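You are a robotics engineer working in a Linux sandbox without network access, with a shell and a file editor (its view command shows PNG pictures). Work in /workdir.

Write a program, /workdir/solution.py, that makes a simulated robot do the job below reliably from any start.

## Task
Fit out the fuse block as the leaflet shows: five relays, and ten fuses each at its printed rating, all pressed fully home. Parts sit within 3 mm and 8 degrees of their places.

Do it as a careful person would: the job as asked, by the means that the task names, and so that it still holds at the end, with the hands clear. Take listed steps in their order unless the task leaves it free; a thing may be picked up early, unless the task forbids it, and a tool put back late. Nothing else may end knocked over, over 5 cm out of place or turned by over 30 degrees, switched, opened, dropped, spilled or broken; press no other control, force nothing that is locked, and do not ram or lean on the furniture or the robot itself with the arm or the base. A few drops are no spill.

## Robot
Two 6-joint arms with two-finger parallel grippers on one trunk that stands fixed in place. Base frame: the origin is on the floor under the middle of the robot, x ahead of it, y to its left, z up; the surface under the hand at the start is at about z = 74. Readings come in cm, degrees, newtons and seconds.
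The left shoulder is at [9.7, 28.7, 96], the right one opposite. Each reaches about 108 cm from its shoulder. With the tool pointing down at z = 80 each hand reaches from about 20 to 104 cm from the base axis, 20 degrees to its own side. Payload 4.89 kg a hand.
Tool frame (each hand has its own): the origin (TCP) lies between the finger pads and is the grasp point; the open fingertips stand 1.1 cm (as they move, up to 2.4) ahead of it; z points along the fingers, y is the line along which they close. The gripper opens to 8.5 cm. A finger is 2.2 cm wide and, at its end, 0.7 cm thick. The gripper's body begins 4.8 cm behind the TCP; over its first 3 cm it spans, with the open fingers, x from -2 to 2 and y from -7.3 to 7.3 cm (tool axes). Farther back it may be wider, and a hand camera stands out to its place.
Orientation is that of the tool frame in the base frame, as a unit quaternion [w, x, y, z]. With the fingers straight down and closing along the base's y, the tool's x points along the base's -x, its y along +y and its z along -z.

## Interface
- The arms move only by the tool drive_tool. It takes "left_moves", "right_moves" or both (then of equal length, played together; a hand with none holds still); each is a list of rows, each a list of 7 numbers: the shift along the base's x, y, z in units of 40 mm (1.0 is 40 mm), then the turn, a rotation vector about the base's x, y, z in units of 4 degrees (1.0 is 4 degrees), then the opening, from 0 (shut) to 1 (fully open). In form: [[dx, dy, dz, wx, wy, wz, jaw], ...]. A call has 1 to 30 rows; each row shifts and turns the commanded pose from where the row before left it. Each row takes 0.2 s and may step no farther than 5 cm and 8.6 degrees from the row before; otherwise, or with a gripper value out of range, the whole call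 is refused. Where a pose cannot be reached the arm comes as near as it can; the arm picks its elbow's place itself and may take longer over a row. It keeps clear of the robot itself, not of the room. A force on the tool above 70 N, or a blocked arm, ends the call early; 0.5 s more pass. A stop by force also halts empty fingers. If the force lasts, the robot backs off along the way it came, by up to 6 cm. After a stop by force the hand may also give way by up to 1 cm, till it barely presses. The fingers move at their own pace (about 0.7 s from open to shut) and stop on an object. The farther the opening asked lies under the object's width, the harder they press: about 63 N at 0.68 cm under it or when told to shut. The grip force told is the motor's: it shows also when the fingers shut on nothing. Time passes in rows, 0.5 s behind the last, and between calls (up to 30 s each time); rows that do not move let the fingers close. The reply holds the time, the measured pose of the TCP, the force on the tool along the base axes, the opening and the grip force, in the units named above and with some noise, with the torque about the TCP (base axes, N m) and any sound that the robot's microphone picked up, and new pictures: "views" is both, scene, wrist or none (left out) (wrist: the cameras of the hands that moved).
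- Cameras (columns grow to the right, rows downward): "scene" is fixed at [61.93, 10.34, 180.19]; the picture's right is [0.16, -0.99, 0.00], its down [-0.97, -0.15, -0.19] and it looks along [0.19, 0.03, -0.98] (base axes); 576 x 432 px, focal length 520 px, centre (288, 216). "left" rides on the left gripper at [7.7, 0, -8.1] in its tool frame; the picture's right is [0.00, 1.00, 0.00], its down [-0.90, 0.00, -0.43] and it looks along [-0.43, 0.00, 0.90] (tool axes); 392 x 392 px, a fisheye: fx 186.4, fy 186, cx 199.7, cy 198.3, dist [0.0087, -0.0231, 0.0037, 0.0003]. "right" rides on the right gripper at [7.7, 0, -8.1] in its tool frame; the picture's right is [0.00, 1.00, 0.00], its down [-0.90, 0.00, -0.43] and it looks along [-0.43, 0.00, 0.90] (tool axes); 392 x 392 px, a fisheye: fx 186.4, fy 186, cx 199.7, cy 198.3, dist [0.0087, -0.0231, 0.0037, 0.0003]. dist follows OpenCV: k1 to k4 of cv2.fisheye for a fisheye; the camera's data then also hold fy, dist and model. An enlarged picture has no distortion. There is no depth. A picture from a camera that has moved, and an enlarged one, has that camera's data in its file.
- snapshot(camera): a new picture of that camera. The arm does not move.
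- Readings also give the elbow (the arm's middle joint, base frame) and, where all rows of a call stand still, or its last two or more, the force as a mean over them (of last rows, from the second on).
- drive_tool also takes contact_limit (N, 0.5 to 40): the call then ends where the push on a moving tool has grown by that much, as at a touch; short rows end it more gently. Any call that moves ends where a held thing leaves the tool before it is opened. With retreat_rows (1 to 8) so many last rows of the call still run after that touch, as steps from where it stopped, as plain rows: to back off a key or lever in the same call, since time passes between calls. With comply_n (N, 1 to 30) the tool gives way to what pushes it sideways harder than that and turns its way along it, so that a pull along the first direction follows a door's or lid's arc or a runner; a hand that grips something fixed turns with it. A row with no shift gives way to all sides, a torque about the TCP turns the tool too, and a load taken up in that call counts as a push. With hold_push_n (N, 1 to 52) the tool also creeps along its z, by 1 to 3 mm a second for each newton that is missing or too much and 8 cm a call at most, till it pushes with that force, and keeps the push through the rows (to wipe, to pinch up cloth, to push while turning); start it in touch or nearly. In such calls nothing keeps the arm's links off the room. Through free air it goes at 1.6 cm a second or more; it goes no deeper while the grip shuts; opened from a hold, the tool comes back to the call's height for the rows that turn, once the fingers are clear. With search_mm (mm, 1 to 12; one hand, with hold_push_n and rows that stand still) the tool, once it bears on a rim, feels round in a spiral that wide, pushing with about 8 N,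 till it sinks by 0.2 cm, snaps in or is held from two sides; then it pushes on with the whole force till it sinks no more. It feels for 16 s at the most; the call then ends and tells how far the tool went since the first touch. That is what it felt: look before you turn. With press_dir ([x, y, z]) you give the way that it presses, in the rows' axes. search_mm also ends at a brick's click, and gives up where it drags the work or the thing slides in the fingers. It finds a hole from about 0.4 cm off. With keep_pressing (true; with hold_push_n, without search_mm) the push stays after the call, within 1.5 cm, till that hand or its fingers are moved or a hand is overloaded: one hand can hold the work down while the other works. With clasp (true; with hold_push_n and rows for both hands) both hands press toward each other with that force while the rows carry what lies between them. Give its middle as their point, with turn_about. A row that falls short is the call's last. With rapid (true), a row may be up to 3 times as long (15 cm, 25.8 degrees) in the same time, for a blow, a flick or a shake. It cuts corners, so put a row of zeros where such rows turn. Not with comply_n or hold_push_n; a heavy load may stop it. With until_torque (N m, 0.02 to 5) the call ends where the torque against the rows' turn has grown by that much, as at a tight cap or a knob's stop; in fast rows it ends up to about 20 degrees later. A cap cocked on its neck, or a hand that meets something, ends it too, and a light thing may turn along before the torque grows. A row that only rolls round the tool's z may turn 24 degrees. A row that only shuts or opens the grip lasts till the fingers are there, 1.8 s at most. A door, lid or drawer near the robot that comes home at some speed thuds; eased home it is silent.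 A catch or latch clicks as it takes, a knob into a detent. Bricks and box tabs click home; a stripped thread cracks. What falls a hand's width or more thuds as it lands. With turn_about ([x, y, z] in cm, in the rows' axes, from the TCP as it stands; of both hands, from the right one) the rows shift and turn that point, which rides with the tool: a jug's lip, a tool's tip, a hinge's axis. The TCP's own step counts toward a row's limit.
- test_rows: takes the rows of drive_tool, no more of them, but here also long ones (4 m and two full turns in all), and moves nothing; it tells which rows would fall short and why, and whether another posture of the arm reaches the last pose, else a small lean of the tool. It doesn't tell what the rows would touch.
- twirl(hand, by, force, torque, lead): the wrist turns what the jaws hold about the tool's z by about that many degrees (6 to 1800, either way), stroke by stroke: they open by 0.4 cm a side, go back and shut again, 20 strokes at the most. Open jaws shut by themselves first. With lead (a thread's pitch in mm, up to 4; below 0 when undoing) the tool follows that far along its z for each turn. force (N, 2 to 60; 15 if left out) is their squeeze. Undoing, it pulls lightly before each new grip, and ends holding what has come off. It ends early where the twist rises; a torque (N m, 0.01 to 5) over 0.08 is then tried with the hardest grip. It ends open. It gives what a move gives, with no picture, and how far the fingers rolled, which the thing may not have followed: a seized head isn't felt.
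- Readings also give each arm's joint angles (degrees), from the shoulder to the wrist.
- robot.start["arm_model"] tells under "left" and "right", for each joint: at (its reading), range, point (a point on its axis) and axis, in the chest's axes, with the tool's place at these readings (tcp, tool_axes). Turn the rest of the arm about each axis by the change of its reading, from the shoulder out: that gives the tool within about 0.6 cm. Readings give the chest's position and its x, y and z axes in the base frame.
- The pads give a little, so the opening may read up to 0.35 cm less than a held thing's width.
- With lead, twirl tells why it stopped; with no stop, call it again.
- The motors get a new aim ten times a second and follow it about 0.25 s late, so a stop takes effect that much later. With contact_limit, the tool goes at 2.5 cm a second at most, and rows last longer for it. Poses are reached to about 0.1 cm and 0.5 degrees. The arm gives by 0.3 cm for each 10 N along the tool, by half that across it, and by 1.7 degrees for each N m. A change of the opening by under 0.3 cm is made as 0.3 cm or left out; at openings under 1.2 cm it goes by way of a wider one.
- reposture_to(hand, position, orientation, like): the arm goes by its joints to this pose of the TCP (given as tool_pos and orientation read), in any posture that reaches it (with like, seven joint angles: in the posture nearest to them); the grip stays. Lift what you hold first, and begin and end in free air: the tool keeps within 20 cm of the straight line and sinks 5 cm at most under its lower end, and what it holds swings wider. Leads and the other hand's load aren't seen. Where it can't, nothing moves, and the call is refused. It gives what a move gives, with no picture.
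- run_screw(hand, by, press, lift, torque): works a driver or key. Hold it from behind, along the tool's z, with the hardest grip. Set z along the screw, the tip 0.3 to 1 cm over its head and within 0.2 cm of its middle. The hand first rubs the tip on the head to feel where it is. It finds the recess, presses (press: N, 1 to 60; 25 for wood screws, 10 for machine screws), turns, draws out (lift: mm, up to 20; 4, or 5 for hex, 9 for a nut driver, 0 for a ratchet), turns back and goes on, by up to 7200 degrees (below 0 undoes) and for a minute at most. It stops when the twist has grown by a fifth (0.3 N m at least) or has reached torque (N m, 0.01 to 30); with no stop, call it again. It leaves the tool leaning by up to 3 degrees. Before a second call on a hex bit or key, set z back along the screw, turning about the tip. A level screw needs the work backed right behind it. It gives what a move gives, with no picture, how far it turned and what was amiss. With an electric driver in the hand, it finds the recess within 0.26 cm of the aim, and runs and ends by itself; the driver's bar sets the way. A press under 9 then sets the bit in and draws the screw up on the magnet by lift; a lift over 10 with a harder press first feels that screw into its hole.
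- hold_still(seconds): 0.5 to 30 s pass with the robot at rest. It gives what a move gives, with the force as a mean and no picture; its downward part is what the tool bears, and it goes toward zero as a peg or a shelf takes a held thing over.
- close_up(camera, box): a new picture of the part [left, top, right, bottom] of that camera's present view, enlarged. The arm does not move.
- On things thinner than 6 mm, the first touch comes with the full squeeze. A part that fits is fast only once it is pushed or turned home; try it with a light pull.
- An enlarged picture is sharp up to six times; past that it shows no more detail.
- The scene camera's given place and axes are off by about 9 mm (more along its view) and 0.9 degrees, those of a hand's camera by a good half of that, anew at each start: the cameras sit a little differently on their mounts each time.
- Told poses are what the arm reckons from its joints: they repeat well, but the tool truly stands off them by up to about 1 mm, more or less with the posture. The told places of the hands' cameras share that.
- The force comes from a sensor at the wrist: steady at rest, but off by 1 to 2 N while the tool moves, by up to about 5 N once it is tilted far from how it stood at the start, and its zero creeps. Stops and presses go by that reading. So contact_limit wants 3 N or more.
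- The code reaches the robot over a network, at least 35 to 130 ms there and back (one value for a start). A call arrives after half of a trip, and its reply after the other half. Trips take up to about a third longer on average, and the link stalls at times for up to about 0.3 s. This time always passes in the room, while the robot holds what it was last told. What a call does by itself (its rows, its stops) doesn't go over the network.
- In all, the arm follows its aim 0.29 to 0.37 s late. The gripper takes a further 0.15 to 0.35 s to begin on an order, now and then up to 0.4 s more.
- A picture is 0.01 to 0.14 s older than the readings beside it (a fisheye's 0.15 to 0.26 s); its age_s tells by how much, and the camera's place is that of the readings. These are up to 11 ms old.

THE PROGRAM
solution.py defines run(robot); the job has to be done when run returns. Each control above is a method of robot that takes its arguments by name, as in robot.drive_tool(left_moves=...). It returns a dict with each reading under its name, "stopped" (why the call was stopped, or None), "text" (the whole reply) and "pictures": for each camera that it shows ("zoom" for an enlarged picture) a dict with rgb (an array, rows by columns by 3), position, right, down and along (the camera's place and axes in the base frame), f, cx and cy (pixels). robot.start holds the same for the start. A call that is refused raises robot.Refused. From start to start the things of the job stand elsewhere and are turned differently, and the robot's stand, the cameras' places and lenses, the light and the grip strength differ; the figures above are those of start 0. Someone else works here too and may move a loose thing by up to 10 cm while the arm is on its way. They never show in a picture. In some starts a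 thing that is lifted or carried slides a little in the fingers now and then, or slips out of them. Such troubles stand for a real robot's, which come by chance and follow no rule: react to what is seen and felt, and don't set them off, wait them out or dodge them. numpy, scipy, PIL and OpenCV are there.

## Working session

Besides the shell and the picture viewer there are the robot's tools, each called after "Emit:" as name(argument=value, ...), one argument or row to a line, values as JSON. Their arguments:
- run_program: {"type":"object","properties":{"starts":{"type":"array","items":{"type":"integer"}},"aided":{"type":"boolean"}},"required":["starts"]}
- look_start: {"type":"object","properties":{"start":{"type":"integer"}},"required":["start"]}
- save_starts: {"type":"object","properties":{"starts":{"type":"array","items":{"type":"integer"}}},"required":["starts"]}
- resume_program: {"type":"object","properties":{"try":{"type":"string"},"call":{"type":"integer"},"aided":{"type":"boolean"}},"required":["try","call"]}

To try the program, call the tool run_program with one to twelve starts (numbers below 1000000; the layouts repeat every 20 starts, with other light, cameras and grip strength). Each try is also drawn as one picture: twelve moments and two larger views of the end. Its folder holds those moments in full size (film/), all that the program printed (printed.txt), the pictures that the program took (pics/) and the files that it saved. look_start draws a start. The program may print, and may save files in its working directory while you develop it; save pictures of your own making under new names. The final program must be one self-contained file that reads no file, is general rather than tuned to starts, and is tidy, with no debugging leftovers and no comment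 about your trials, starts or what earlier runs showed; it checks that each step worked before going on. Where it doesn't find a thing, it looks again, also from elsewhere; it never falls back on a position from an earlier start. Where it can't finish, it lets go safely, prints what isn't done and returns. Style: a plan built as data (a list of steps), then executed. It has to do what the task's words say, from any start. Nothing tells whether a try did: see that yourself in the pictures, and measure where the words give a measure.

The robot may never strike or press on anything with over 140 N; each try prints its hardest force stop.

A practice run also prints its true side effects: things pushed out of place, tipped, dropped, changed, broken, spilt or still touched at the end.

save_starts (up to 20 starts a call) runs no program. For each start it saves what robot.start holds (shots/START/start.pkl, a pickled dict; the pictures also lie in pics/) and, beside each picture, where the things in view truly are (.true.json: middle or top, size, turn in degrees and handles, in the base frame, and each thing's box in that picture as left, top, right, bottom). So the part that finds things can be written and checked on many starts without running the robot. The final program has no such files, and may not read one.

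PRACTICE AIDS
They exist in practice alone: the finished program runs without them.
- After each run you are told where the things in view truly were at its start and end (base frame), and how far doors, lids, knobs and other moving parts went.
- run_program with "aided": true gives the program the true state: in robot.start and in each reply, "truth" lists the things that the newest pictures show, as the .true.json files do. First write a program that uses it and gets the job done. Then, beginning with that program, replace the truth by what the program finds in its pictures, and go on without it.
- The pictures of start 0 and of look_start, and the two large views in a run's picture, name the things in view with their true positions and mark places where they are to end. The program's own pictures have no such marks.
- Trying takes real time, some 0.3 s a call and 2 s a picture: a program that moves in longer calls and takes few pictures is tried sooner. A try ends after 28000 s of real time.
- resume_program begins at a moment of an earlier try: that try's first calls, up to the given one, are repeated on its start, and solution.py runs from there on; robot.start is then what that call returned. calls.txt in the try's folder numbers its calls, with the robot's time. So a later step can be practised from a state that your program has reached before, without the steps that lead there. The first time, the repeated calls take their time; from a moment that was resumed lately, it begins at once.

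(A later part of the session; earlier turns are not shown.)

```bash
cd /workdir/src; cat vision.py hand.py
```

```text
from shapes import *  # build: drop

# ---------------------------------------------------------------- pictures


def camera_pose(picture):
    axes = np.c_[picture["right"], picture["down"], picture["along"]]
    return pose(Rotation.from_matrix(axes).as_matrix(), picture["position"])


def project(lens, local):
    """Array indices (column, row) of points given in a camera's frame."""
    xy, z = local[..., :2], local[..., 2:]
    if lens.get("model") == "fisheye":
        r = np.linalg.norm(xy, axis=-1, keepdims=True) + 1e-9
        angle = np.minimum(np.arctan2(r, z), 1.6)
        xy = xy / r * angle * (1 + sum(k * angle ** (2 * i + 2) for i, k in enumerate(lens["dist"])))
    else:
        xy = xy / np.maximum(z, 0.1)
    return xy * (lens["f"], lens.get("fy", lens["f"])) + (lens["cx"] - 0.5, lens["cy"] - 0.5)


class View:
    """A picture, its camera's pose, and the boxes of the hand that carries the camera."""

    def __init__(self, picture, T, hand_boxes=(), inside=None):
        self.lens = picture
        self.rgb = np.asarray(picture["rgb"], np.float32)
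        self.smooth = cv2.GaussianBlur(self.rgb, (0, 0), 0.7)
        self.T, self.eye = T, T[:3, 3]
        self.hand_boxes = list(hand_boxes)
        self.inside = np.ones(self.rgb.shape[:2], np.uint8) if inside is None else inside

    def pixel(self, points):
        return project(self.lens, apply(inv(self.T), points))

    def sample(self, pixels, image=None):
        grid = pixels.reshape(len(pixels), -1, 2).astype(np.float32)
        out = cv2.remap(self.smooth if image is None else image, grid[..., 0], grid[..., 1], cv2.INTER_LINEAR)
        return out.reshape(pixels.shape[:-1] + out.shape[2:])

    def scale(self, point):
        """Pixels per cm across the line of sight at a point."""
        side = unit(np.cross(point - self.eye, self.T[:3, 1]))
        return np.linalg.norm(np.subtract(*self.pixel([point, point + 0.1 * side]))) * 10

    def square_on(self, frame, half, step):
        """The picture as a camera in the same place would take it that faced the xy plane of a frame."""
        nx, ny = (int(h / step) for h in np.broadcast_to(half, 2))
        x, y = np.meshgrid(np.arange(-nx, nx + 1) * step, np.arange(ny, -ny - 1, -1) * step)
        pixels = self.pixel(apply(frame, np.stack([x, y, 0 * x], -1)))
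        blur = 0.45 * step * self.scale(frame[:3, 3])
        source = cv2.GaussianBlur(self.rgb, (0, 0), blur) if blur > 0.5 else self.rgb
        inside = self.sample(pixels, self.inside * np.float32(1)) > 0.99
        eye = apply(inv(frame), self.eye)
        lens = dict(rgb=self.sample(pixels, source), f=eye[2] / step, cx=nx + 0.5 + eye[0] / step, cy=ny + 0.5 - eye[1] / step)
        return View(lens, pose(frame[:3, :3] * (1, -1, -1), self.eye), self.hand_boxes, inside.astype(np.uint8))

    def on_plane(self, pixels, point, normal=EZ):
        """Where the rays of a plain picture's pixels meet a plane."""
        xy = (np.asarray(pixels, float) + 0.5 - (self.lens["cx"], self.lens["cy"])) / self.lens["f"]
        rays = np.concatenate([xy, np.ones_like(xy[..., :1])], -1) @ self.T[:3, :3].T
        return self.eye + rays * (((point - self.eye) @ normal) / (rays @ normal))[..., None]

    def cover(self, solids, grow=0):
        """Mask of a plain picture's pixels that the solids (each a set of corners) cover."""
        mask = np.zeros(self.inside.shape, np.uint8)
        for corners in solids:
            local = apply(inv(self.T), corners)
            near, far = local[local[:, 2] < 0.5], local[local[:, 2] >= 0.5]
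            if len(far):
                cuts = [a + (b - a) * (0.5 - a[2]) / (b[2] - a[2]) for a in near for b in far]
                hull = cv2.convexHull(project(self.lens, np.array([*far, *cuts])).astype(np.float32))
                cv2.fillConvexPoly(mask, np.round(hull * 4).astype(np.int32), 1, shift=2)
        if grow:
            mask = cv2.dilate(mask, cv2.getStructuringElement(cv2.MORPH_ELLIPSE, (2 * grow + 1, 2 * grow + 1)))
        return mask > 0

    def free(self, boxes=(), grow=2):
        """Mask of the pixels that show neither the hand nor any of the boxes."""
        return (self.inside > 0) & ~self.cover([box.corners() for box in self.hand_boxes + list(boxes)], grow)


# ---------------------------------------------------------------- fitting a shape to a picture's edges


def edge_pixels(view, T, edges):
    """The pixels of edge rows, and the unit normals there (toward the brighter side, where that is known)."""
    at = view.pixel(apply(T, edges[:, :3]))
    along = view.pixel(apply(T, edges[:, :3] + 0.01 * edges[:, 3:6])) - at
    along /= np.linalg.norm(along, axis=1, keepdims=True) + 1e-12
    return at, along[:, ::-1] * (-1, 1)


def nearest_edges(view, at, normals, signed, reach):
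    """How far along each normal the likeliest edge lies, and how much it is to be trusted."""
    offsets = np.arange(-reach - 1, reach + 1.01, 0.5)
    line = at[:, None] + offsets[:, None] * normals[:, None]
    along = normals[:, None, ::-1] * (1, -1)
    profile = sum(view.sample(line + k * along) for k in (-1.2, 0, 1.2)) / 3
    rise = profile[:, 2:] - profile[:, :-2]
    slope = np.where(signed[:, None], rise.mean(2), np.sqrt((rise ** 2).mean(2)))
    before, here, after = slope[:, :-2], slope[:, 1:-1], slope[:, 2:]
    offsets = offsets[2:-2]
    merit = (here >= after) * (here > before) * (here > 1.2) * np.sqrt(np.abs(here)) * np.exp(-(offsets / reach) ** 2)
    i, k = np.arange(len(at)), merit.argmax(1)
    bend = np.minimum(before[i, k] - 2 * here[i, k] + after[i, k], -1e-6)
    found = merit[i, k] > 0
    offset = np.where(found, offsets[k] + 0.25 * (before[i, k] - after[i, k]) / bend, 0.0)
    return offset, found * np.minimum(1.0, here[i, k] / 5)


def fit_pose(view, shape, T, spread, blinds=(), reach=0.15, frame=None):
    """Moves a shape's pose till its edges lie on the picture's.

    spread gives the expected error along (cm) and about (degrees) the axes of a frame; reach is how far
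    off (cm) the edges may be at first. Returns the pose and the share of the edges that agree with it.
    """
    frame = pose(p=apply(T, shape.middle)) if frame is None else frame
    spread = np.r_[spread[:3], np.radians(spread[3:])]
    prior, local = np.diag(spread ** -2.0), inv(frame) @ T
    scale = view.scale(frame[:3, 3])
    finest = max(1.5, 0.035 * scale)
    widest = max(finest, reach * scale)
    size = np.array(view.inside.shape[::-1])

    def placed(x):
        return frame @ twist(x) @ local

    def visible(x):
        edges = shape.seen_edges(placed(x), view.eye, view.hand_boxes + list(blinds))
        at = view.pixel(apply(placed(x), edges[:, :3]))
        return edges[((at > widest + 2) & (at < size - widest - 3)).all(1)]

    def descend(x, edges, widths):
        for wide in widths:
            at, normals = edge_pixels(view, placed(x), edges)
            offset, trust = nearest_edges(view, at, normals, edges[:, 12] != 0, wide)
            J = np.stack([((view.pixel(apply(placed(x + 1e-5 * e), edges[:, :3])) - at) * normals).sum(1) / 1e-5
                          for e in np.eye(6)], 1)
            step = np.zeros(6)
            for _ in range(6):
                miss = offset - J @ step
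                weight = trust / (1 + (3 * miss / wide) ** 2) ** 2 / (0.7 * wide) ** 2
                step = np.linalg.solve(J.T @ (weight[:, None] * J) + prior, J.T @ (weight * offset) - prior @ x)
            x = x + step
        return float(np.mean(trust * (np.abs(miss) < 0.6 * finest))), x

    edges = visible(np.zeros(6))
    if len(edges) < 15:
        return T, 0.0
    starts = [np.zeros(6)] + [s * reach * np.eye(6)[k] for k in range(3) if spread[k] >= reach for s in (0.7, -0.7)]
    tries = [descend(x, edges, np.geomspace(widest, finest, 6)) for x in starts]
    _, x = max(tries, key=lambda result: result[0] - 0.004 * result[1] @ prior @ result[1])
    edges = visible(x)
    if len(edges) < 15:
        return T, 0.0
    score, x = descend(x, edges, (1.5 * finest, finest, finest))
    return placed(x), score


def edge_field(flat):
    """Per pixel the doubled angle of the edge there, as a vector that is near 1 long on a clear edge."""
    image = np.log(flat.smooth + 25)
    gx, gy = cv2.Sobel(image, cv2.CV_32F, 1, 0) / 8, cv2.Sobel(image, cv2.CV_32F, 0, 1) / 8
    xx, yy, xy = (gx * gx).mean(2), (gy * gy).mean(2), (gx * gy).mean(2)
    return np.stack([xx - yy, 2 * xy], -1) / (xx + yy + 0.04 ** 2)[..., None]


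def search(flat, shape, poses, radius, body=None, pins=None, blinds=()):
    """Slides a shape over a square-on picture, from each of the poses, and ranks the best place of each.

    body and pins are maps (-1 to 1) of how much each pixel looks like these. Returns (score, pose) pairs.
    """
    free = flat.free(blinds) & (cv2.erode(flat.inside, np.ones((5, 5), np.uint8)) > 0)
    blank = np.zeros(free.shape, np.float32)
    maps = np.dstack([edge_field(flat), blank if body is None else body, blank if pins is None else pins])
    maps = (maps * free[..., None]).astype(np.float32)
    normal, results = flat.T[:3, 2], []
    for T in poses:
        middle = apply(T, shape.middle)
        slide = max(1, int(radius * flat.scale(middle)))
        edges = shape.seen_edges(T, flat.eye)
        at, normals = edge_pixels(flat, T, edges)
        at = np.round(at).astype(int)
        shown = ((at >= 0) & (at < free.shape[::-1])).all(1)
        if shown.sum() < 15:
            continue
        at, normals = at[shown], normals[shown]
        template = np.zeros(maps.shape, np.float32)
        doubled = np.c_[normals[:, 0] ** 2 - normals[:, 1] ** 2, 2 * normals[:, 0] * normals[:, 1]]
        np.add.at(template[..., :2], (at[:, 1], at[:, 0]), doubled / len(at))
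        solid = flat.cover([apply(T, c) for c in shape.body])
        metal = flat.cover([apply(T, c) for c in shape.pins]) & ~solid
        rim = (cv2.dilate(solid.astype(np.uint8), np.ones((7, 7), np.uint8)) > 0) & ~solid & ~metal
        template[..., 2] = 0.6 * solid / max(1, solid.sum()) - 0.4 * rim / max(1, rim.sum())
        template[..., 3] = 0.4 * metal / max(1, metal.sum(), 0.08 * solid.sum())
        x, y, w, h = cv2.boundingRect(template.any(2).astype(np.uint8))
        window = cv2.copyMakeBorder(maps, slide, slide, slide, slide, cv2.BORDER_CONSTANT)[y:y + h + 2 * slide, x:x + w + 2 * slide]
        _, score, _, best = cv2.minMaxLoc(cv2.matchTemplate(window, template[y:y + h, x:x + w], cv2.TM_CCORR))
        place = flat.on_plane(flat.pixel(middle) + np.subtract(best, slide), middle, normal)
        results.append((score, shifted(T, place - middle)))
    return sorted(results, key=lambda result: -result[0])


def learn_print(view, T, middle, half, count):
    """Edge rows for the clearest printed edges within a rectangle on the upward face of a shape at T."""
    face = T @ pose(p=middle)
    step = 1 / view.scale(face[:3, 3])
    flat = view.square_on(face, half, step)
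    grey = flat.smooth.mean(2)
    gx, gy = cv2.Sobel(grey, cv2.CV_32F, 1, 0) / 8, cv2.Sobel(grey, cv2.CV_32F, 0, 1) / 8
    slope = np.hypot(gx, gy) * cv2.erode(flat.free(grow=4).astype(np.uint8), np.ones((7, 7), np.uint8), borderValue=0)
    rows, columns = np.nonzero(slope > max(3.0, 0.45 * np.percentile(slope, 99.5)))
    if len(rows) < count:
        return np.zeros((0, 13))
    pick = np.linspace(0, len(rows) - 1, count).astype(int)
    rows, columns = rows[pick], columns[pick]
    at, normals = np.c_[columns, rows].astype(float), np.c_[gx[rows, columns], gy[rows, columns]] / slope[rows, columns, None]
    offset, trust = nearest_edges(flat, at, normals, np.ones(count, bool), 2.5)
    points = apply(inv(T), flat.on_plane(at + offset[:, None] * normals, face[:3, 3], face[:3, 2]))
    return marks(points, np.c_[normals[:, ::-1], np.zeros(count)])[trust > 0.5]
from vision import *  # build: drop

# ---------------------------------------------------------------- the hands


class Trouble(Exception):
    """A step didn't work out; the caller looks again and tries anew."""


class Hand:
    """An arm with its gripper and camera.

    Rows add up from the commanded pose, so that pose is kept as aim. correction sets the camera's told place
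    right, and footing the arm's told poses, so that both arms agree on where things are.
    """

    def __init__(self, robot, side):
        self.robot, self.side = robot, side
        self.arm = Kinematics(robot.start, side)
        self.footing = np.eye(4)
        self.read(robot.start)
        self.aim, self.opening = self.measured, FULL_OPENING
        self.lens = robot.start["pictures"][side]
        self.told_mount = inv(self.measured) @ camera_pose(self.lens)
        self.correction = np.eye(4)
        self.wood = None
        self.part = self.held = None

    def read(self, reply):
        w, x, y, z = reply[self.side + "_orientation"]
        self.measured = self.footing @ pose(Rotation.from_quat([x, y, z, w]).as_matrix(), reply[self.side + "_tool_pos"])
        self.joints = np.array(reply[self.side + "_joint angles"])[self.arm.used]
        self.force = np.array(reply[self.side + "_force"])
        self.width = reply[self.side + "_width"]
        self.stopped = reply.get("stopped")
        self.heard = str(reply.get("heard") or "")

    @property
    def mount(self):
        return self.told_mount @ self.correction

    @property
    def load(self):
        """The boxes of the part in the hand; held is its pose in the tool's frame."""
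        return [] if self.part is None else self.part.shape.boxes(self.held)

    def boxes(self):
        return gripper_boxes(max(self.width, self.opening), self.width) + self.load

    def drive(self, poses, slack=1.5, **options):
        """Leads the tool through the poses, one row each. Tells whether it got to within slack (cm) of the end."""
        heard = ""
        for first in range(0, len(poses), 30):
            rows = []
            for T in poses[first:first + 30]:
                turn = np.degrees(rotvec(T[:3, :3] @ self.aim[:3, :3].T))
                rows.append([*map(float, np.r_[T[:3, 3] - self.aim[:3, 3], turn] / 4), self.opening / FULL_OPENING])
                self.aim = T
            self.read(self.robot.drive_tool(**{self.side + "_moves": rows}, **options))
            self.heard = heard = heard + self.heard
            off, angle = gap(self.measured, self.aim)
            if self.stopped or off > slack or angle > 3 * slack:
                self.aim = self.measured
                return False
        return True

    def line(self, T, step=2.5, still=0, **options):
        return self.drive(between(self.aim, T, step) + [T] * still, **options)

    def settle(self, T):
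        """In free air: brings the tool to rest at T, taking out what the aim has drifted by."""
        for _ in range(3):
            off, angle = gap(self.measured, T)
            if off < 0.045 and angle < 0.35:
                self.aim = blend(self.aim, self.measured, 0.4)
                return
            self.aim = blend(self.aim, self.measured, 0.8)
            self.line(T, still=1)

    def rise(self, height):
        return self.line(shifted(self.aim, height * EZ), step=1.5, still=1)

    def grip(self, opening):
        self.opening = float(np.clip(opening, 0, FULL_OPENING))
        self.drive([self.aim])

    def view(self, picture, inside=None):
        boxes = [box.moved(self.measured) for box in blind_boxes(self.width)]
        return View(picture, self.footing @ camera_pose(picture) @ self.correction, boxes, inside)

    def overview(self):
        picture = self.robot.snapshot(camera=self.side)["pictures"][self.side]
        inside = np.zeros(picture["rgb"].shape[:2], np.uint8)
        cv2.circle(inside, (int(picture["cx"]), int(picture["cy"])), int(0.97 * picture["f"]), 1, -1)
        return self.view(picture, inside)

    def close_up(self, point, half):
        """An enlarged picture of what lies within half (cm) of a point."""
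        local = apply(inv(self.measured @ self.mount), point)
        size = self.lens["rgb"].shape[0]
        side = int(np.clip(2 * self.lens["f"] * np.arctan2(half, np.linalg.norm(local)), size / 6, size / 1.6))
        left, top = np.clip(project(self.lens, local) - side / 2, 0, size - side).astype(int).tolist()
        return self.view(self.robot.close_up(camera=self.side, box=[left, top, left + side, top + side])["pictures"]["zoom"])
```

```bash
cd /workdir/src; cat reach.py parts.py bench.py
```

```text
from hand import *  # build: drop

# ---------------------------------------------------------------- keeping clear

AMPLE = 1.5


def stacked(boxes):
    return (np.array([box.T for box in boxes]), np.array([box.half for box in boxes]), np.array([box.berth for box in boxes]))


def separation(A, a, B, b):
    """For pairs of boxes (poses and half sizes) the widest gap along any of their separating axes."""
    R = np.einsum("nki,nkj->nij", A[:, :3, :3], B[:, :3, :3])
    t = np.einsum("nki,nk->ni", A[:, :3, :3], B[:, :3, 3] - A[:, :3, 3])
    sides = R.transpose(0, 2, 1)
    crossed = np.cross(np.eye(3)[None, :, None], sides[:, None]).reshape(-1, 9, 3)
    axes = np.concatenate([np.broadcast_to(np.eye(3), R.shape), sides, crossed], 1)
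    length = np.linalg.norm(axes, axis=2)
    gaps = np.abs(axes @ t[..., None]) - np.abs(axes) @ a[..., None] - np.abs(axes @ R) @ b[..., None]
    return np.where(length > 0.02, gaps[..., 0] / np.maximum(length, 0.02), -np.inf).max(1)


class Clutter:
    """The bench top and the boxes that stand on it."""

    def __init__(self, bench, boxes):
        self.bench = bench
        self.T, self.half, self.berth = stacked(boxes)

    def distance(self, points):
        """From each point to each box, less the box's berth."""
        R = self.T[:, :3, :3]
        local = (points.reshape(-1, 3) @ R.transpose(1, 0, 2).reshape(3, -1)).reshape(-1, len(R), 3)
        out = np.abs(local - np.einsum("bi,bij->bj", self.T[:, :3, 3], R)) - self.half
        apart = np.linalg.norm(np.maximum(out, 0), axis=-1) + np.minimum(out.max(-1), 0) - self.berth
        return apart.reshape(*points.shape[:-1], len(R))

    def room(self, frames, boxes):
        """For each frame that carries the boxes: their room to the clutter (AMPLE at most), and to the bench."""
        T, half, berth = stacked(boxes)
        T = frames[:, None] @ T
        low = (T[..., 2, 3] - (np.abs(T[..., 2, :3]) * half).sum(-1) - berth).min(1) - self.bench
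        n, i, j = np.nonzero(self.distance(T[..., :3, 3]) - (np.linalg.norm(half, axis=1) + berth)[:, None] < AMPLE)
        room = np.full(len(frames), AMPLE)
        np.minimum.at(room, n, separation(T[n, i], half[i], self.T[j], self.half[j]) - berth[i] - self.berth[j])
        return room, low

    def arm_room(self, arm, tools, q):
        """The room (cm) that the forearm and the wrist keep to the clutter and the bench."""
        elbow, first, second, third = arm.joints(q).transpose(1, 0, 2)
        balls = [(first, 6.7), (second, 6.7), (third, 6.7), (0.8 * first + 0.2 * elbow, 6.0), (0.6 * first + 0.4 * elbow, 6.0)]
        balls += [(tools[:, :3, 3] + z * tools[:, :3, 2], radius) for z, radius in ((-11.5, 4.4), (-14.5, 4.6), (-18.0, 4.6))]
        middles, radii = np.stack([ball[0] for ball in balls], 1), np.array([ball[1] for ball in balls])
        room = np.minimum(self.distance(middles).min(2), middles[..., 2] - self.bench) - radii
        return room.min(1)

    def admits(self, arm, tools, boxes):
        """Joint angles for the tool poses, and the room and height of the hand; the room is -1 where the arm can't."""
        tools = np.asarray(tools)
        q, spare = arm.ik(tools)
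        room, low = np.full(len(tools), -1.0), np.full(len(tools), -1.0)
        fine = np.nonzero((spare > 3) & (q[:, 2] > 14) & (q[:, 2] < 146))[0]
        if len(fine):
            fine = fine[self.arm_room(arm, tools[fine], q[fine]) > 0.5]
        if len(fine):
            room[fine], low[fine] = self.room(tools[fine], boxes)
        return q, room, low


def joint_path(arm, q0, q1):
    """Tool poses from one posture to another, gently sped up and slowed down, without the first."""
    share = np.linspace(0, 1, 41)
    tools = arm.fk(q0 + share[:, None] * (q1 - q0))
    steps = np.array([gap(a, b) for a, b in zip(tools[1:], tools[:-1])])
    length = np.r_[0, np.cumsum(np.maximum(steps[:, 0] / 3.8, steps[:, 1] / 7.2) + 1e-6)]
    speeds = np.ones(int(length[-1]) + 2)
    speeds[[0, -1]] = 0.5
    return list(arm.fk(q0 + np.interp(np.cumsum(speeds) / speeds.sum() * length[-1], length, share)[:, None] * (q1 - q0)))


def way_up(arm, T, level):
    """Poses from T straight up to a level; high up they draw in toward the arm's base, where reach is short."""
    rise = level - T[2, 3]
    if rise < 0.2:
        return [T]
    top = shifted(T, rise * EZ)
    if rise > 4 and arm.ik(top)[0][0, 2] < 25:
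        clear = shifted(T, 4 * EZ)
        inward = unit((arm.base - T[:3, 3]) * (1, 1, 0))
        return [T] + between(T, clear, 2) + between(clear, shifted(top, 0.6 * (rise - 4) * inward), 2.5)
    return [T] + between(T, top, 2)


def route(arm, start, goal, clutter, boxes):
    """The lowest clear way between two tool poses: straight up, across by the joints, and straight down."""
    for height in (6, 8.5, 11, 13.5, 16, 19, 23, 29, 35):
        rise, descent = (way_up(arm, T, clutter.bench + height) for T in (start, goal))
        q = arm.ik([rise[-1], descent[-1]])[0]
        across = [rise[-1]] + joint_path(arm, *q)[:-1] + [descent[-1]]
        path = rise + across + descent[::-1]
        _, room, low = clutter.admits(arm, path, boxes)
        upright = np.array([any(np.allclose(T[:2, 3], end[:2, 3], atol=0.01) for end in (start, goal)) for T in path])
        upright[len(rise):len(rise) + len(across)] = False
        if np.all(np.where(upright, arm.ik(path)[1] > 0, (room > 0.9) & (low > 3.0))):
            return path[1:] if len(rise) > 1 else path[2:]
    return None
from reach import *  # build: drop

# ---------------------------------------------------------------- telling the parts apart

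# Hues as (log red/green, log blue/green), counted from the hue of the bench's wood so that a colour cast drops out.
HUES = {"wood": (0.0, 0.0), "neutral": (-0.18, 0.29), "blue": (-0.55, 0.82), "green": (-0.8, -0.16), "red": (0.72, 0.33),
        "orange": (0.33, -0.32), "yellow": (-0.06, -0.66), "purple": (0.11, 0.87)}

# Each kind's shape, the look of its body and of its pins.
KINDS = {"20 A fuse": (FUSE, "yellow", "neutral"), "30 A fuse": (FUSE, "green", "neutral"), "40 A fuse": (FUSE, "orange", "neutral"),
         "50 A fuse": (FUSE, "red", "neutral"), "60 A fuse": (FUSE, "blue", "neutral"), "spare fuse": (FUSE, "purple or brown", "neutral"),
         "black relay": (CUBE, "black", "yellow"), "blue relay": (CUBE, "blue", "yellow"), "grey relay": (CUBE, "grey", "yellow"),
         "flasher": (CAN, "neutral", "yellow")}

# A relay's label: its height, its ink (1 light, -1 dark), and for each line the text, half width, top and bottom.
# It reads upright from the robot when the relay's pins match the socket.
LABELS = {kind: (2.6, ink, (("12V", 0.72, 0.77, 0.16), (rating, 0.73, -0.13, -0.74)))
          for kind, ink, rating in (("black relay", 1, "40A"), ("blue relay", 1, "30A"), ("grey relay", -1, "20A"))}
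LABELS["flasher"] = (3.2, -1, (("12V", 0.34, 0.36, 0.07), ("FLASH", 0.65, -0.08, -0.37)))

GOOD_MERIT = 1.8
LYING = rot(EX, 90)


def tones(view):
    """Per pixel the hue's two numbers and the log brightness."""
    log = np.log(view.smooth + 10)
    return np.dstack([log[..., 0] - log[..., 1], log[..., 2] - log[..., 1], log.max(2)])


def looks(view, wood):
    """For each look a map: 1 where the picture clearly has it, -1 where it clearly hasn't."""
    tone = tones(view) - wood
    apart = np.stack([np.linalg.norm(tone[..., :2] - hue, axis=2) for hue in HUES.values()])
    maps = {name: np.clip((np.delete(apart, i, 0).min(0) - apart[i]) / 0.1, -1, 1) for i, name in enumerate(HUES)}
    dark = np.clip((-0.38 - tone[..., 2]) / 0.12, -1, 1)
    maps["black"] = np.minimum(np.maximum(maps["neutral"], np.clip((-1.2 - tone[..., 2]) / 0.2, -1, 1)), dark)
    maps["grey"] = np.minimum(maps["neutral"], np.clip((tone[..., 2] + 0.5) / 0.12, -1, 1))
    maps["purple or brown"] = np.maximum(maps["purple"], maps["wood"])
    return maps


class Part:
    """A fuse or relay, and where it rests: "bench", "holder", "tray", "block", or "askew" on or against something."""

    def __init__(self, kind, T, rest):
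        self.kind, self.shape, self.T, self.rest = kind, KINDS[kind][0], T, rest

    @property
    def middle(self):
        return apply(self.T, self.shape.middle)

    @property
    def upright(self):
        return self.T[2, 2] > 0.9

    def boxes(self):
        return self.shape.boxes(self.T)


def match(view, wood, kind, poses, radius, spread, fixtures, others):
    """The best of the poses for a kind of part, slid by up to radius and then fitted: (merit, pose)."""
    shape, body, pins = KINDS[kind]
    step = 0.07
    flat = view.square_on(pose(p=apply(poses[0], shape.middle)), radius + 3.6, step)
    maps = looks(flat, wood)
    untaken = ~flat.cover([box.corners() for box in others])
    shown = flat.free() & untaken
    if ((maps[body] > 0) & shown).sum() * step ** 2 < 0.8:
        return 0.0, poses[0]
    off_fixtures = ~flat.cover([box.corners() for box in fixtures])
    telling = [maps[name] * untaken * (off_fixtures | (name not in ("neutral", "grey", "black")) | (maps[name] < 0)) for name in (body, pins)]
    results = [(0.0, poses[0])]
    for score, T in search(flat, shape, poses, radius, *telling)[:3]:
        T, agreement = fit_pose(view, shape, T, spread, fixtures + others)
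        solid = flat.cover([apply(T, corners) for corners in shape.body])
        if (solid & shown).sum() > 0.5 * solid.sum() > 0:
            results.append((score + agreement + (maps[body][solid & shown] > 0).mean(), T))
    return max(results, key=lambda result: result[0])


def lettering(lines, half, step):
    size = 2 * int(half / step) + 1
    page = np.zeros((size, size), np.float32)
    for text, half_width, top, bottom in lines:
        glyphs = np.zeros((90, 320), np.uint8)
        cv2.putText(glyphs, text, (10, 70), cv2.FONT_HERSHEY_SIMPLEX, 2.0, 255, 7)
        x, y, w, h = cv2.boundingRect(glyphs)
        left, right, up, down = (int(round(size / 2 + v / step)) for v in (-half_width, half_width, -top, -bottom))
        page[up:down, left:right] = cv2.resize(glyphs[y:y + h, x:x + w], (right - left, down - up), interpolation=cv2.INTER_AREA)
    return cv2.GaussianBlur(page, (0, 0), 1.5)


def read_label(view, kind, T):
    """Turns an upright relay's pose about its axis till the label fits. Returns the pose, and whether that is sure."""
    height, ink, lines = LABELS[kind]
    step, half = 0.02, max(line[1] for line in lines) + 0.15
    face = view.square_on(T @ pose(rot(EZ, -90), (0, 0, height)), half + 0.6, step).smooth.mean(2)
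    face = ink * (cv2.GaussianBlur(face, (0, 0), 1.2) - cv2.GaussianBlur(face, (0, 0), 12))
    page = lettering(lines, half, step)
    page = page - cv2.GaussianBlur(page, (0, 0), 12)
    centre, inset = (len(face) - 1) / 2, int(0.4 / step)
    yaws = np.arange(0, 360, 1.0 if KINDS[kind][0] is CAN else 90)
    scores = []
    for yaw in yaws:
        upright = cv2.warpAffine(face, cv2.getRotationMatrix2D((centre, centre), -yaw, 1), face.shape)
        scores.append(cv2.matchTemplate(upright[inset:-inset, inset:-inset], page, cv2.TM_CCOEFF_NORMED).max())
    best = int(np.argmax(scores))
    rival = max(score for score, yaw in zip(scores, yaws) if 40 < (yaw - yaws[best]) % 360 < 320)
    return T @ pose(rot(EZ, yaws[best])), scores[best] > max(0.5, rival + 0.12)
from parts import *  # build: drop

# ---------------------------------------------------------------- the bench and its fixtures

BENCH_GUESS = 74.0
PARKING = (40.0, 64.0, 107.0)
TRUNK = Box(np.eye(4), (-25, -50, 0), (14, 50, 103), 2.0)

# How the hand is turned (yaw, lean outward, lean sideways; degrees) for each calibration view, and the block's y looked at.
CALIBRATION_VIEWS = [((0, 0, 0), 7), ((0, 0, 0), -7), ((60, 15, 25), -3), ((105, 15, 0), 0),
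                     ((0, 30, 0), 3), ((-60, 15, -25), 3), ((-105, 15, 0), 0)]


def level(T):
    """The pose without its tilt."""
    return pose(rot(EZ, np.degrees(np.arctan2(T[1, 0], T[0, 0]))), T[:3, 3])


def turned(T, yaws):
    return [T @ pose(rot(EZ, yaw)) for yaw in yaws]


def brightness(flat):
    """Log brightness against the picture's usual one, which is the bench's."""
    value = np.log(flat.smooth.max(2) + 10)
    return value - np.median(value[flat.inside > 0])


def darkness(flat):
    return np.clip((-brightness(flat) - 0.35) * 4, -1, 1)


def hand_turn(outward, yaw, lean, sideways):
    return rot(np.cross(EZ, outward), -lean) @ rot(outward, sideways) @ rot(EZ, yaw) @ DOWN


class Bench:
    """Knows where the fixed things stand, and moves the hands among them."""

    def __init__(self, robot):
        self.robot = robot
        self.hands = {side: Hand(robot, side) for side in ("left", "right")}
        self.block = self.leaflet = None
        self.racks = {"holder": pose(p=(0, RACK_OFFSET, RACK_HEIGHT - BLOCK_HEIGHT)),
                      "tray": pose(p=(0, -RACK_OFFSET, RACK_HEIGHT - BLOCK_HEIGHT))}
        self.block_shape = BLOCK
        self.working = None
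        self.parts = []

    # ---- the room

    @property
    def top(self):
        return BENCH_GUESS if self.block is None else self.block[2, 3] - BLOCK_HEIGHT

    def fixture(self, name):
        return self.block if name == "block" else self.block @ self.racks[name]

    def fixture_boxes(self):
        boxes = [Box(self.block, (6.0, -11.2, -BLOCK_HEIGHT), (12.2, -7.8, -0.6))]
        for name, height, half, flange, bolts in FIXTURE_SIZES:
            frame = self.fixture(name)
            boxes += [Box(frame, (-half[0], -half[1], -height), (half[0], half[1], 0)),
                      Box(frame, (-flange[0], -flange[1], -height), (flange[0], flange[1], 0.32 - height))]
            boxes += [Box(frame, (x - 0.5, y - 0.5, -height), (x + 0.5, y + 0.5, 0.8 - height)) for x, y in bolts]
        return boxes

    def leaflet_boxes(self):
        if self.leaflet is None:
            return [Box(self.block, (11, -45, -BLOCK_HEIGHT), (50, 45, 24))]
        frame, (width, length) = self.block @ self.leaflet, LEAFLET_SIZE
        return [Box(frame @ pose(rot(EY, -LEAFLET_SLOPE)), (0, -width / 2, -18), (length, width / 2, 0), 0.8)]

    def clutter(self, hand, skip=()):
        """All that this hand has to keep off, but for the parts to skip."""
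        other = self.hands["left" if hand.side == "right" else "right"]
        boxes = [TRUNK, Box(other.measured, (-9, -9, -32), (10, 9, 2), 2.0)]
        if self.block is not None:
            boxes += self.fixture_boxes() + self.leaflet_boxes() + [Box(self.block, (31, -90, -BLOCK_HEIGHT), (80, 90, 90))]
        return Clutter(self.top, boxes + [box for part in self.parts if part not in skip for box in part.boxes()])

    # ---- moving

    def parking(self, hand):
        return pose(DOWN, np.array(PARKING) * (1, 1 if hand.side == "left" else -1, 1))

    def park(self, hand):
        if gap(hand.measured, self.parking(hand))[0] > 3:
            self.travel(hand, self.parking(hand))

    def take_turn(self, hand):
        """One hand works at a time; the other waits at the robot's side."""
        for other in self.hands.values():
            if other is not hand:
                self.park(other)
        self.working = hand

    def travel(self, hand, goal, skip=()):
        clutter, boxes = self.clutter(hand, skip), hand.boxes()
        path = route(hand.arm, hand.aim, goal, clutter, boxes)
        if path is None:
            halt = pose(DOWN, (50, self.parking(hand)[1, 3] / 2, PARKING[2]))
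            legs = route(hand.arm, hand.aim, halt, clutter, boxes), route(hand.arm, halt, goal, clutter, boxes)
            if None in legs:
                raise Trouble("there is no clear way")
            path = legs[0] + legs[1]
        if not hand.drive(path + [goal]):
            raise Trouble(f"the {hand.side} hand was stopped on its way ({hand.stopped})")

    def viewpoints(self, hand, point, distance):
        """Tool poses from which the camera sees a point at a distance, and the lines of sight."""
        outward = unit((point - hand.arm.base) * (1, 1, 0))
        turns = np.array([hand_turn(outward, *angles) for angles in
                          itertools.product(range(-180, 180, 15), (-15, 0, 15, 30, 45), (-25, 0, 25))])
        sights = np.array([rot(EY, -angle) @ EZ for angle in (16, 0, 28, -12)])
        tools = np.tile(np.eye(4), (len(sights), len(turns), 1, 1))
        tools[..., :3, :3] = turns
        tools[..., :3, 3] = point - np.einsum("tij,sj->sti", turns, distance * sights + hand.mount[:3, 3])
        return tools.reshape(-1, 4, 4), np.einsum("tij,sj->sti", turns, sights).reshape(-1, 3)

    def go_to_cheapest(self, hand, tools, cost):
        order = np.argsort(cost)
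        for batch in np.array_split(order, 12):
            _, room, low = self.clutter(hand).admits(hand.arm, tools[batch], hand.boxes())
            for i in batch[(room > 1.3) & (low > 2)][:3]:
                if route(hand.arm, hand.aim, tools[i], self.clutter(hand), hand.boxes()) is not None:
                    self.travel(hand, tools[i])
                    return hand.drive([tools[i]] * 2)
        raise Trouble("there is no place to look from")

    def look_from(self, hand, point, distance, direction=-EZ, near=None):
        """Brings the camera to see a point from as near a direction as may be, in a posture near the given one."""
        self.take_turn(hand)
        tools, sights = self.viewpoints(hand, point, distance)
        swing = np.abs(hand.arm.ik(tools)[0] - (hand.joints if near is None else near)).max(1)
        askew = np.degrees(np.arccos(np.clip(sights @ direction, -1, 1)))
        self.go_to_cheapest(hand, tools, askew + 0.1 * swing + 10 * (1 + tools[:, 2, 2]))

    # ---- finding the fixtures

    def find_block(self):
        """Looks for the long dark box: in the first pictures, then in new ones with the arms out of the way."""
        plane = pose(p=(75, 0, BENCH_GUESS + BLOCK_HEIGHT))

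        def views():
            yield self.robot.start["pictures"]["scene"], None
            for hand in self.hands.values():
                yield None, hand
                self.park(hand)
            yield self.robot.snapshot(camera="scene")["pictures"]["scene"], None
            for hand in self.hands.values():
                self.look_from(hand, np.array([60, hand.arm.base[1] / 3, BENCH_GUESS]), 48)
                yield None, hand

        for picture, hand in views():
            view = hand.overview() if hand else View(picture, camera_pose(picture))
            flat = view.square_on(plane, (52, 60), 0.4)
            score, block = search(flat, BLOCK_OUTLINE, turned(plane, range(-40, 41, 4)), 38, darkness(flat))[0]
            if score > 0.85:
                self.block = block
                return
        raise Trouble("the fuse block isn't to be seen")

    def learn_wood(self, hand, view):
        """Notes how the bare bench in front of the block looks to this hand's camera."""
        flat = view.square_on(self.block @ pose(p=(-10, 0, -BLOCK_HEIGHT)), (18, 40), 0.4)
        hand.wood = np.median(tones(flat)[flat.free(self.fixture_boxes(), 4)], axis=0)

    def locate_leaflet(self, hand, view):
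        leaflet, score = self.block @ pose(p=(17, 0, -BLOCK_HEIGHT)), 0.0
        flat = view.square_on(leaflet, (28, 52), 0.4)
        unlike_wood = -looks(flat, hand.wood)["wood"]
        for radius, yaws in ((15, range(-24, 25, 4)), (4, range(-6, 7, 2)), (1.5, (-1, 0, 1))):
            score, leaflet = search(flat, LEAFLET_FOOT, turned(leaflet, yaws), radius, 2 * unlike_wood, blinds=self.fixture_boxes())[0]
        leaflet, agreement = fit_pose(view, LEAFLET, leaflet, (1.0, 1.5, 0.1, 0.1, 2, 2), reach=0.8, frame=leaflet)
        return level(leaflet), score, agreement

    def find_leaflet(self, side):
        """From high above: sets the block's place right, and finds where the leaflet's board stands behind it."""
        hand = self.hands[side]
        for across, lean in ((0, 0.15), (12, 0.3), (-12, 0.3)):
            self.look_from(hand, apply(self.block, (4, across, 0)), 38, unit((lean, 0, -1)))
            view = hand.overview()
            flat = view.square_on(self.block, (16, 24), 0.2)
            score, block = search(flat, BLOCK_OUTLINE, turned(self.block, range(-8, 9, 2)), 6, darkness(flat))[0]
            if score < 0.8:
                continue
            self.block = level(fit_pose(view, BLOCK_OUTLINE, block, (0.5, 0.5, 0.3, 0.3, 0.3, 1.5), reach=0.5)[0])
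            self.learn_wood(hand, view)
            leaflet, score, agreement = self.locate_leaflet(hand, view)
            self.note("leaflet", view, score, agreement, leaflet)  # build: drop
            if agreement > 0.6:
                self.leaflet = inv(self.block) @ leaflet
                return
        raise Trouble("the leaflet isn't to be seen")

    def calibrate(self, side):
        """Looks at the block from several sides, to learn how the camera truly sits on the hand."""
        hand, sightings = self.hands[side], []
        self.take_turn(hand)
        for angles, y in CALIBRATION_VIEWS * 2:
            point = apply(self.block, (0, y, 0))
            tools, _ = self.viewpoints(hand, point, 21)
            wanted = hand_turn(unit((point - hand.arm.base) * (1, 1, 0)), *angles)
            self.go_to_cheapest(hand, tools, 3 - np.einsum("nij,ij->n", tools[:, :3, :3], wanted) + np.linspace(0, 0.01, len(tools)))
            view = hand.close_up(point, 8.6)
            guesses = [T for rise in np.arange(-2.4, 2.5, 0.4) for T in turned(shifted(self.block, rise * EZ), (-1.5, 0, 1.5))]
            _, block = search(view.square_on(self.block, (9, 17), 0.08), self.block_shape, guesses, 2.4)[0]
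            for reach in (0.25, 0.12):
                block, score = fit_pose(view, self.block_shape, block, (0.5, 0.5, 0.8, 1, 1, 1), reach=reach, frame=pose(p=point))
            self.note("calib", view, score, block)  # build: drop
            if score < 0.72:
                continue
            if abs(y) == 7 and len(self.block_shape.edges) < len(BLOCK.edges) + 400:
                self.block_shape = self.block_shape.printed(learn_print(view, block, (0, y, BLOCK_PRINT_Z), (5.6, 6.6), 300))
            sightings.append((view.T @ inv(hand.correction), inv(view.T) @ block, y))
            if self.solve_mount(hand, sightings) < 0.12 and len(sightings) >= len(CALIBRATION_VIEWS):
                return
        if len(sightings) < 4:
            raise Trouble(f"the {side} camera doesn't make out the block's slots")

    def calibrate_both(self):
        self.calibrate("right")
        block, left = self.block, self.hands["left"]
        self.calibrate("left")
        left.footing, self.block = block @ inv(self.block), block
        left.aim, left.measured = left.footing @ left.aim, left.footing @ left.measured

    def solve_mount(self, hand, sightings):
        """The camera's offset and the block's pose that agree best with the sightings; returns the misfit (cm)."""
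        def block(x):
            return shifted(self.block @ twist((0, 0, 0, 0, 0, x[9])), x[6:9])

        def misses(x):
            rows = []
            for told, seen, y in sightings:
                probes = np.array([(-5, y - 6, 0), (5, y - 6, 0), (-5, y + 6, 0), (5, y + 6, 0)])
                rows.append((apply(inv(told @ twist(x[:6])) @ block(x), probes) - apply(seen, probes)) * (1, 1, 0.6))
            return np.ravel(rows)

        spread = np.array([0.5, 0.5, 0.5, 0.008, 0.008, 0.008, 2, 2, 1, 0.1])
        x = least_squares(lambda x: np.r_[misses(x) / 0.05, x / spread], np.zeros(10), loss="soft_l1", f_scale=2).x
        misfit = np.sqrt(np.mean(misses(x) ** 2))
        hand.correction, self.block = twist(x[:6]), block(x)
        self.note("mount", None, misfit, hand.correction, self.block)  # build: drop
        return misfit
```

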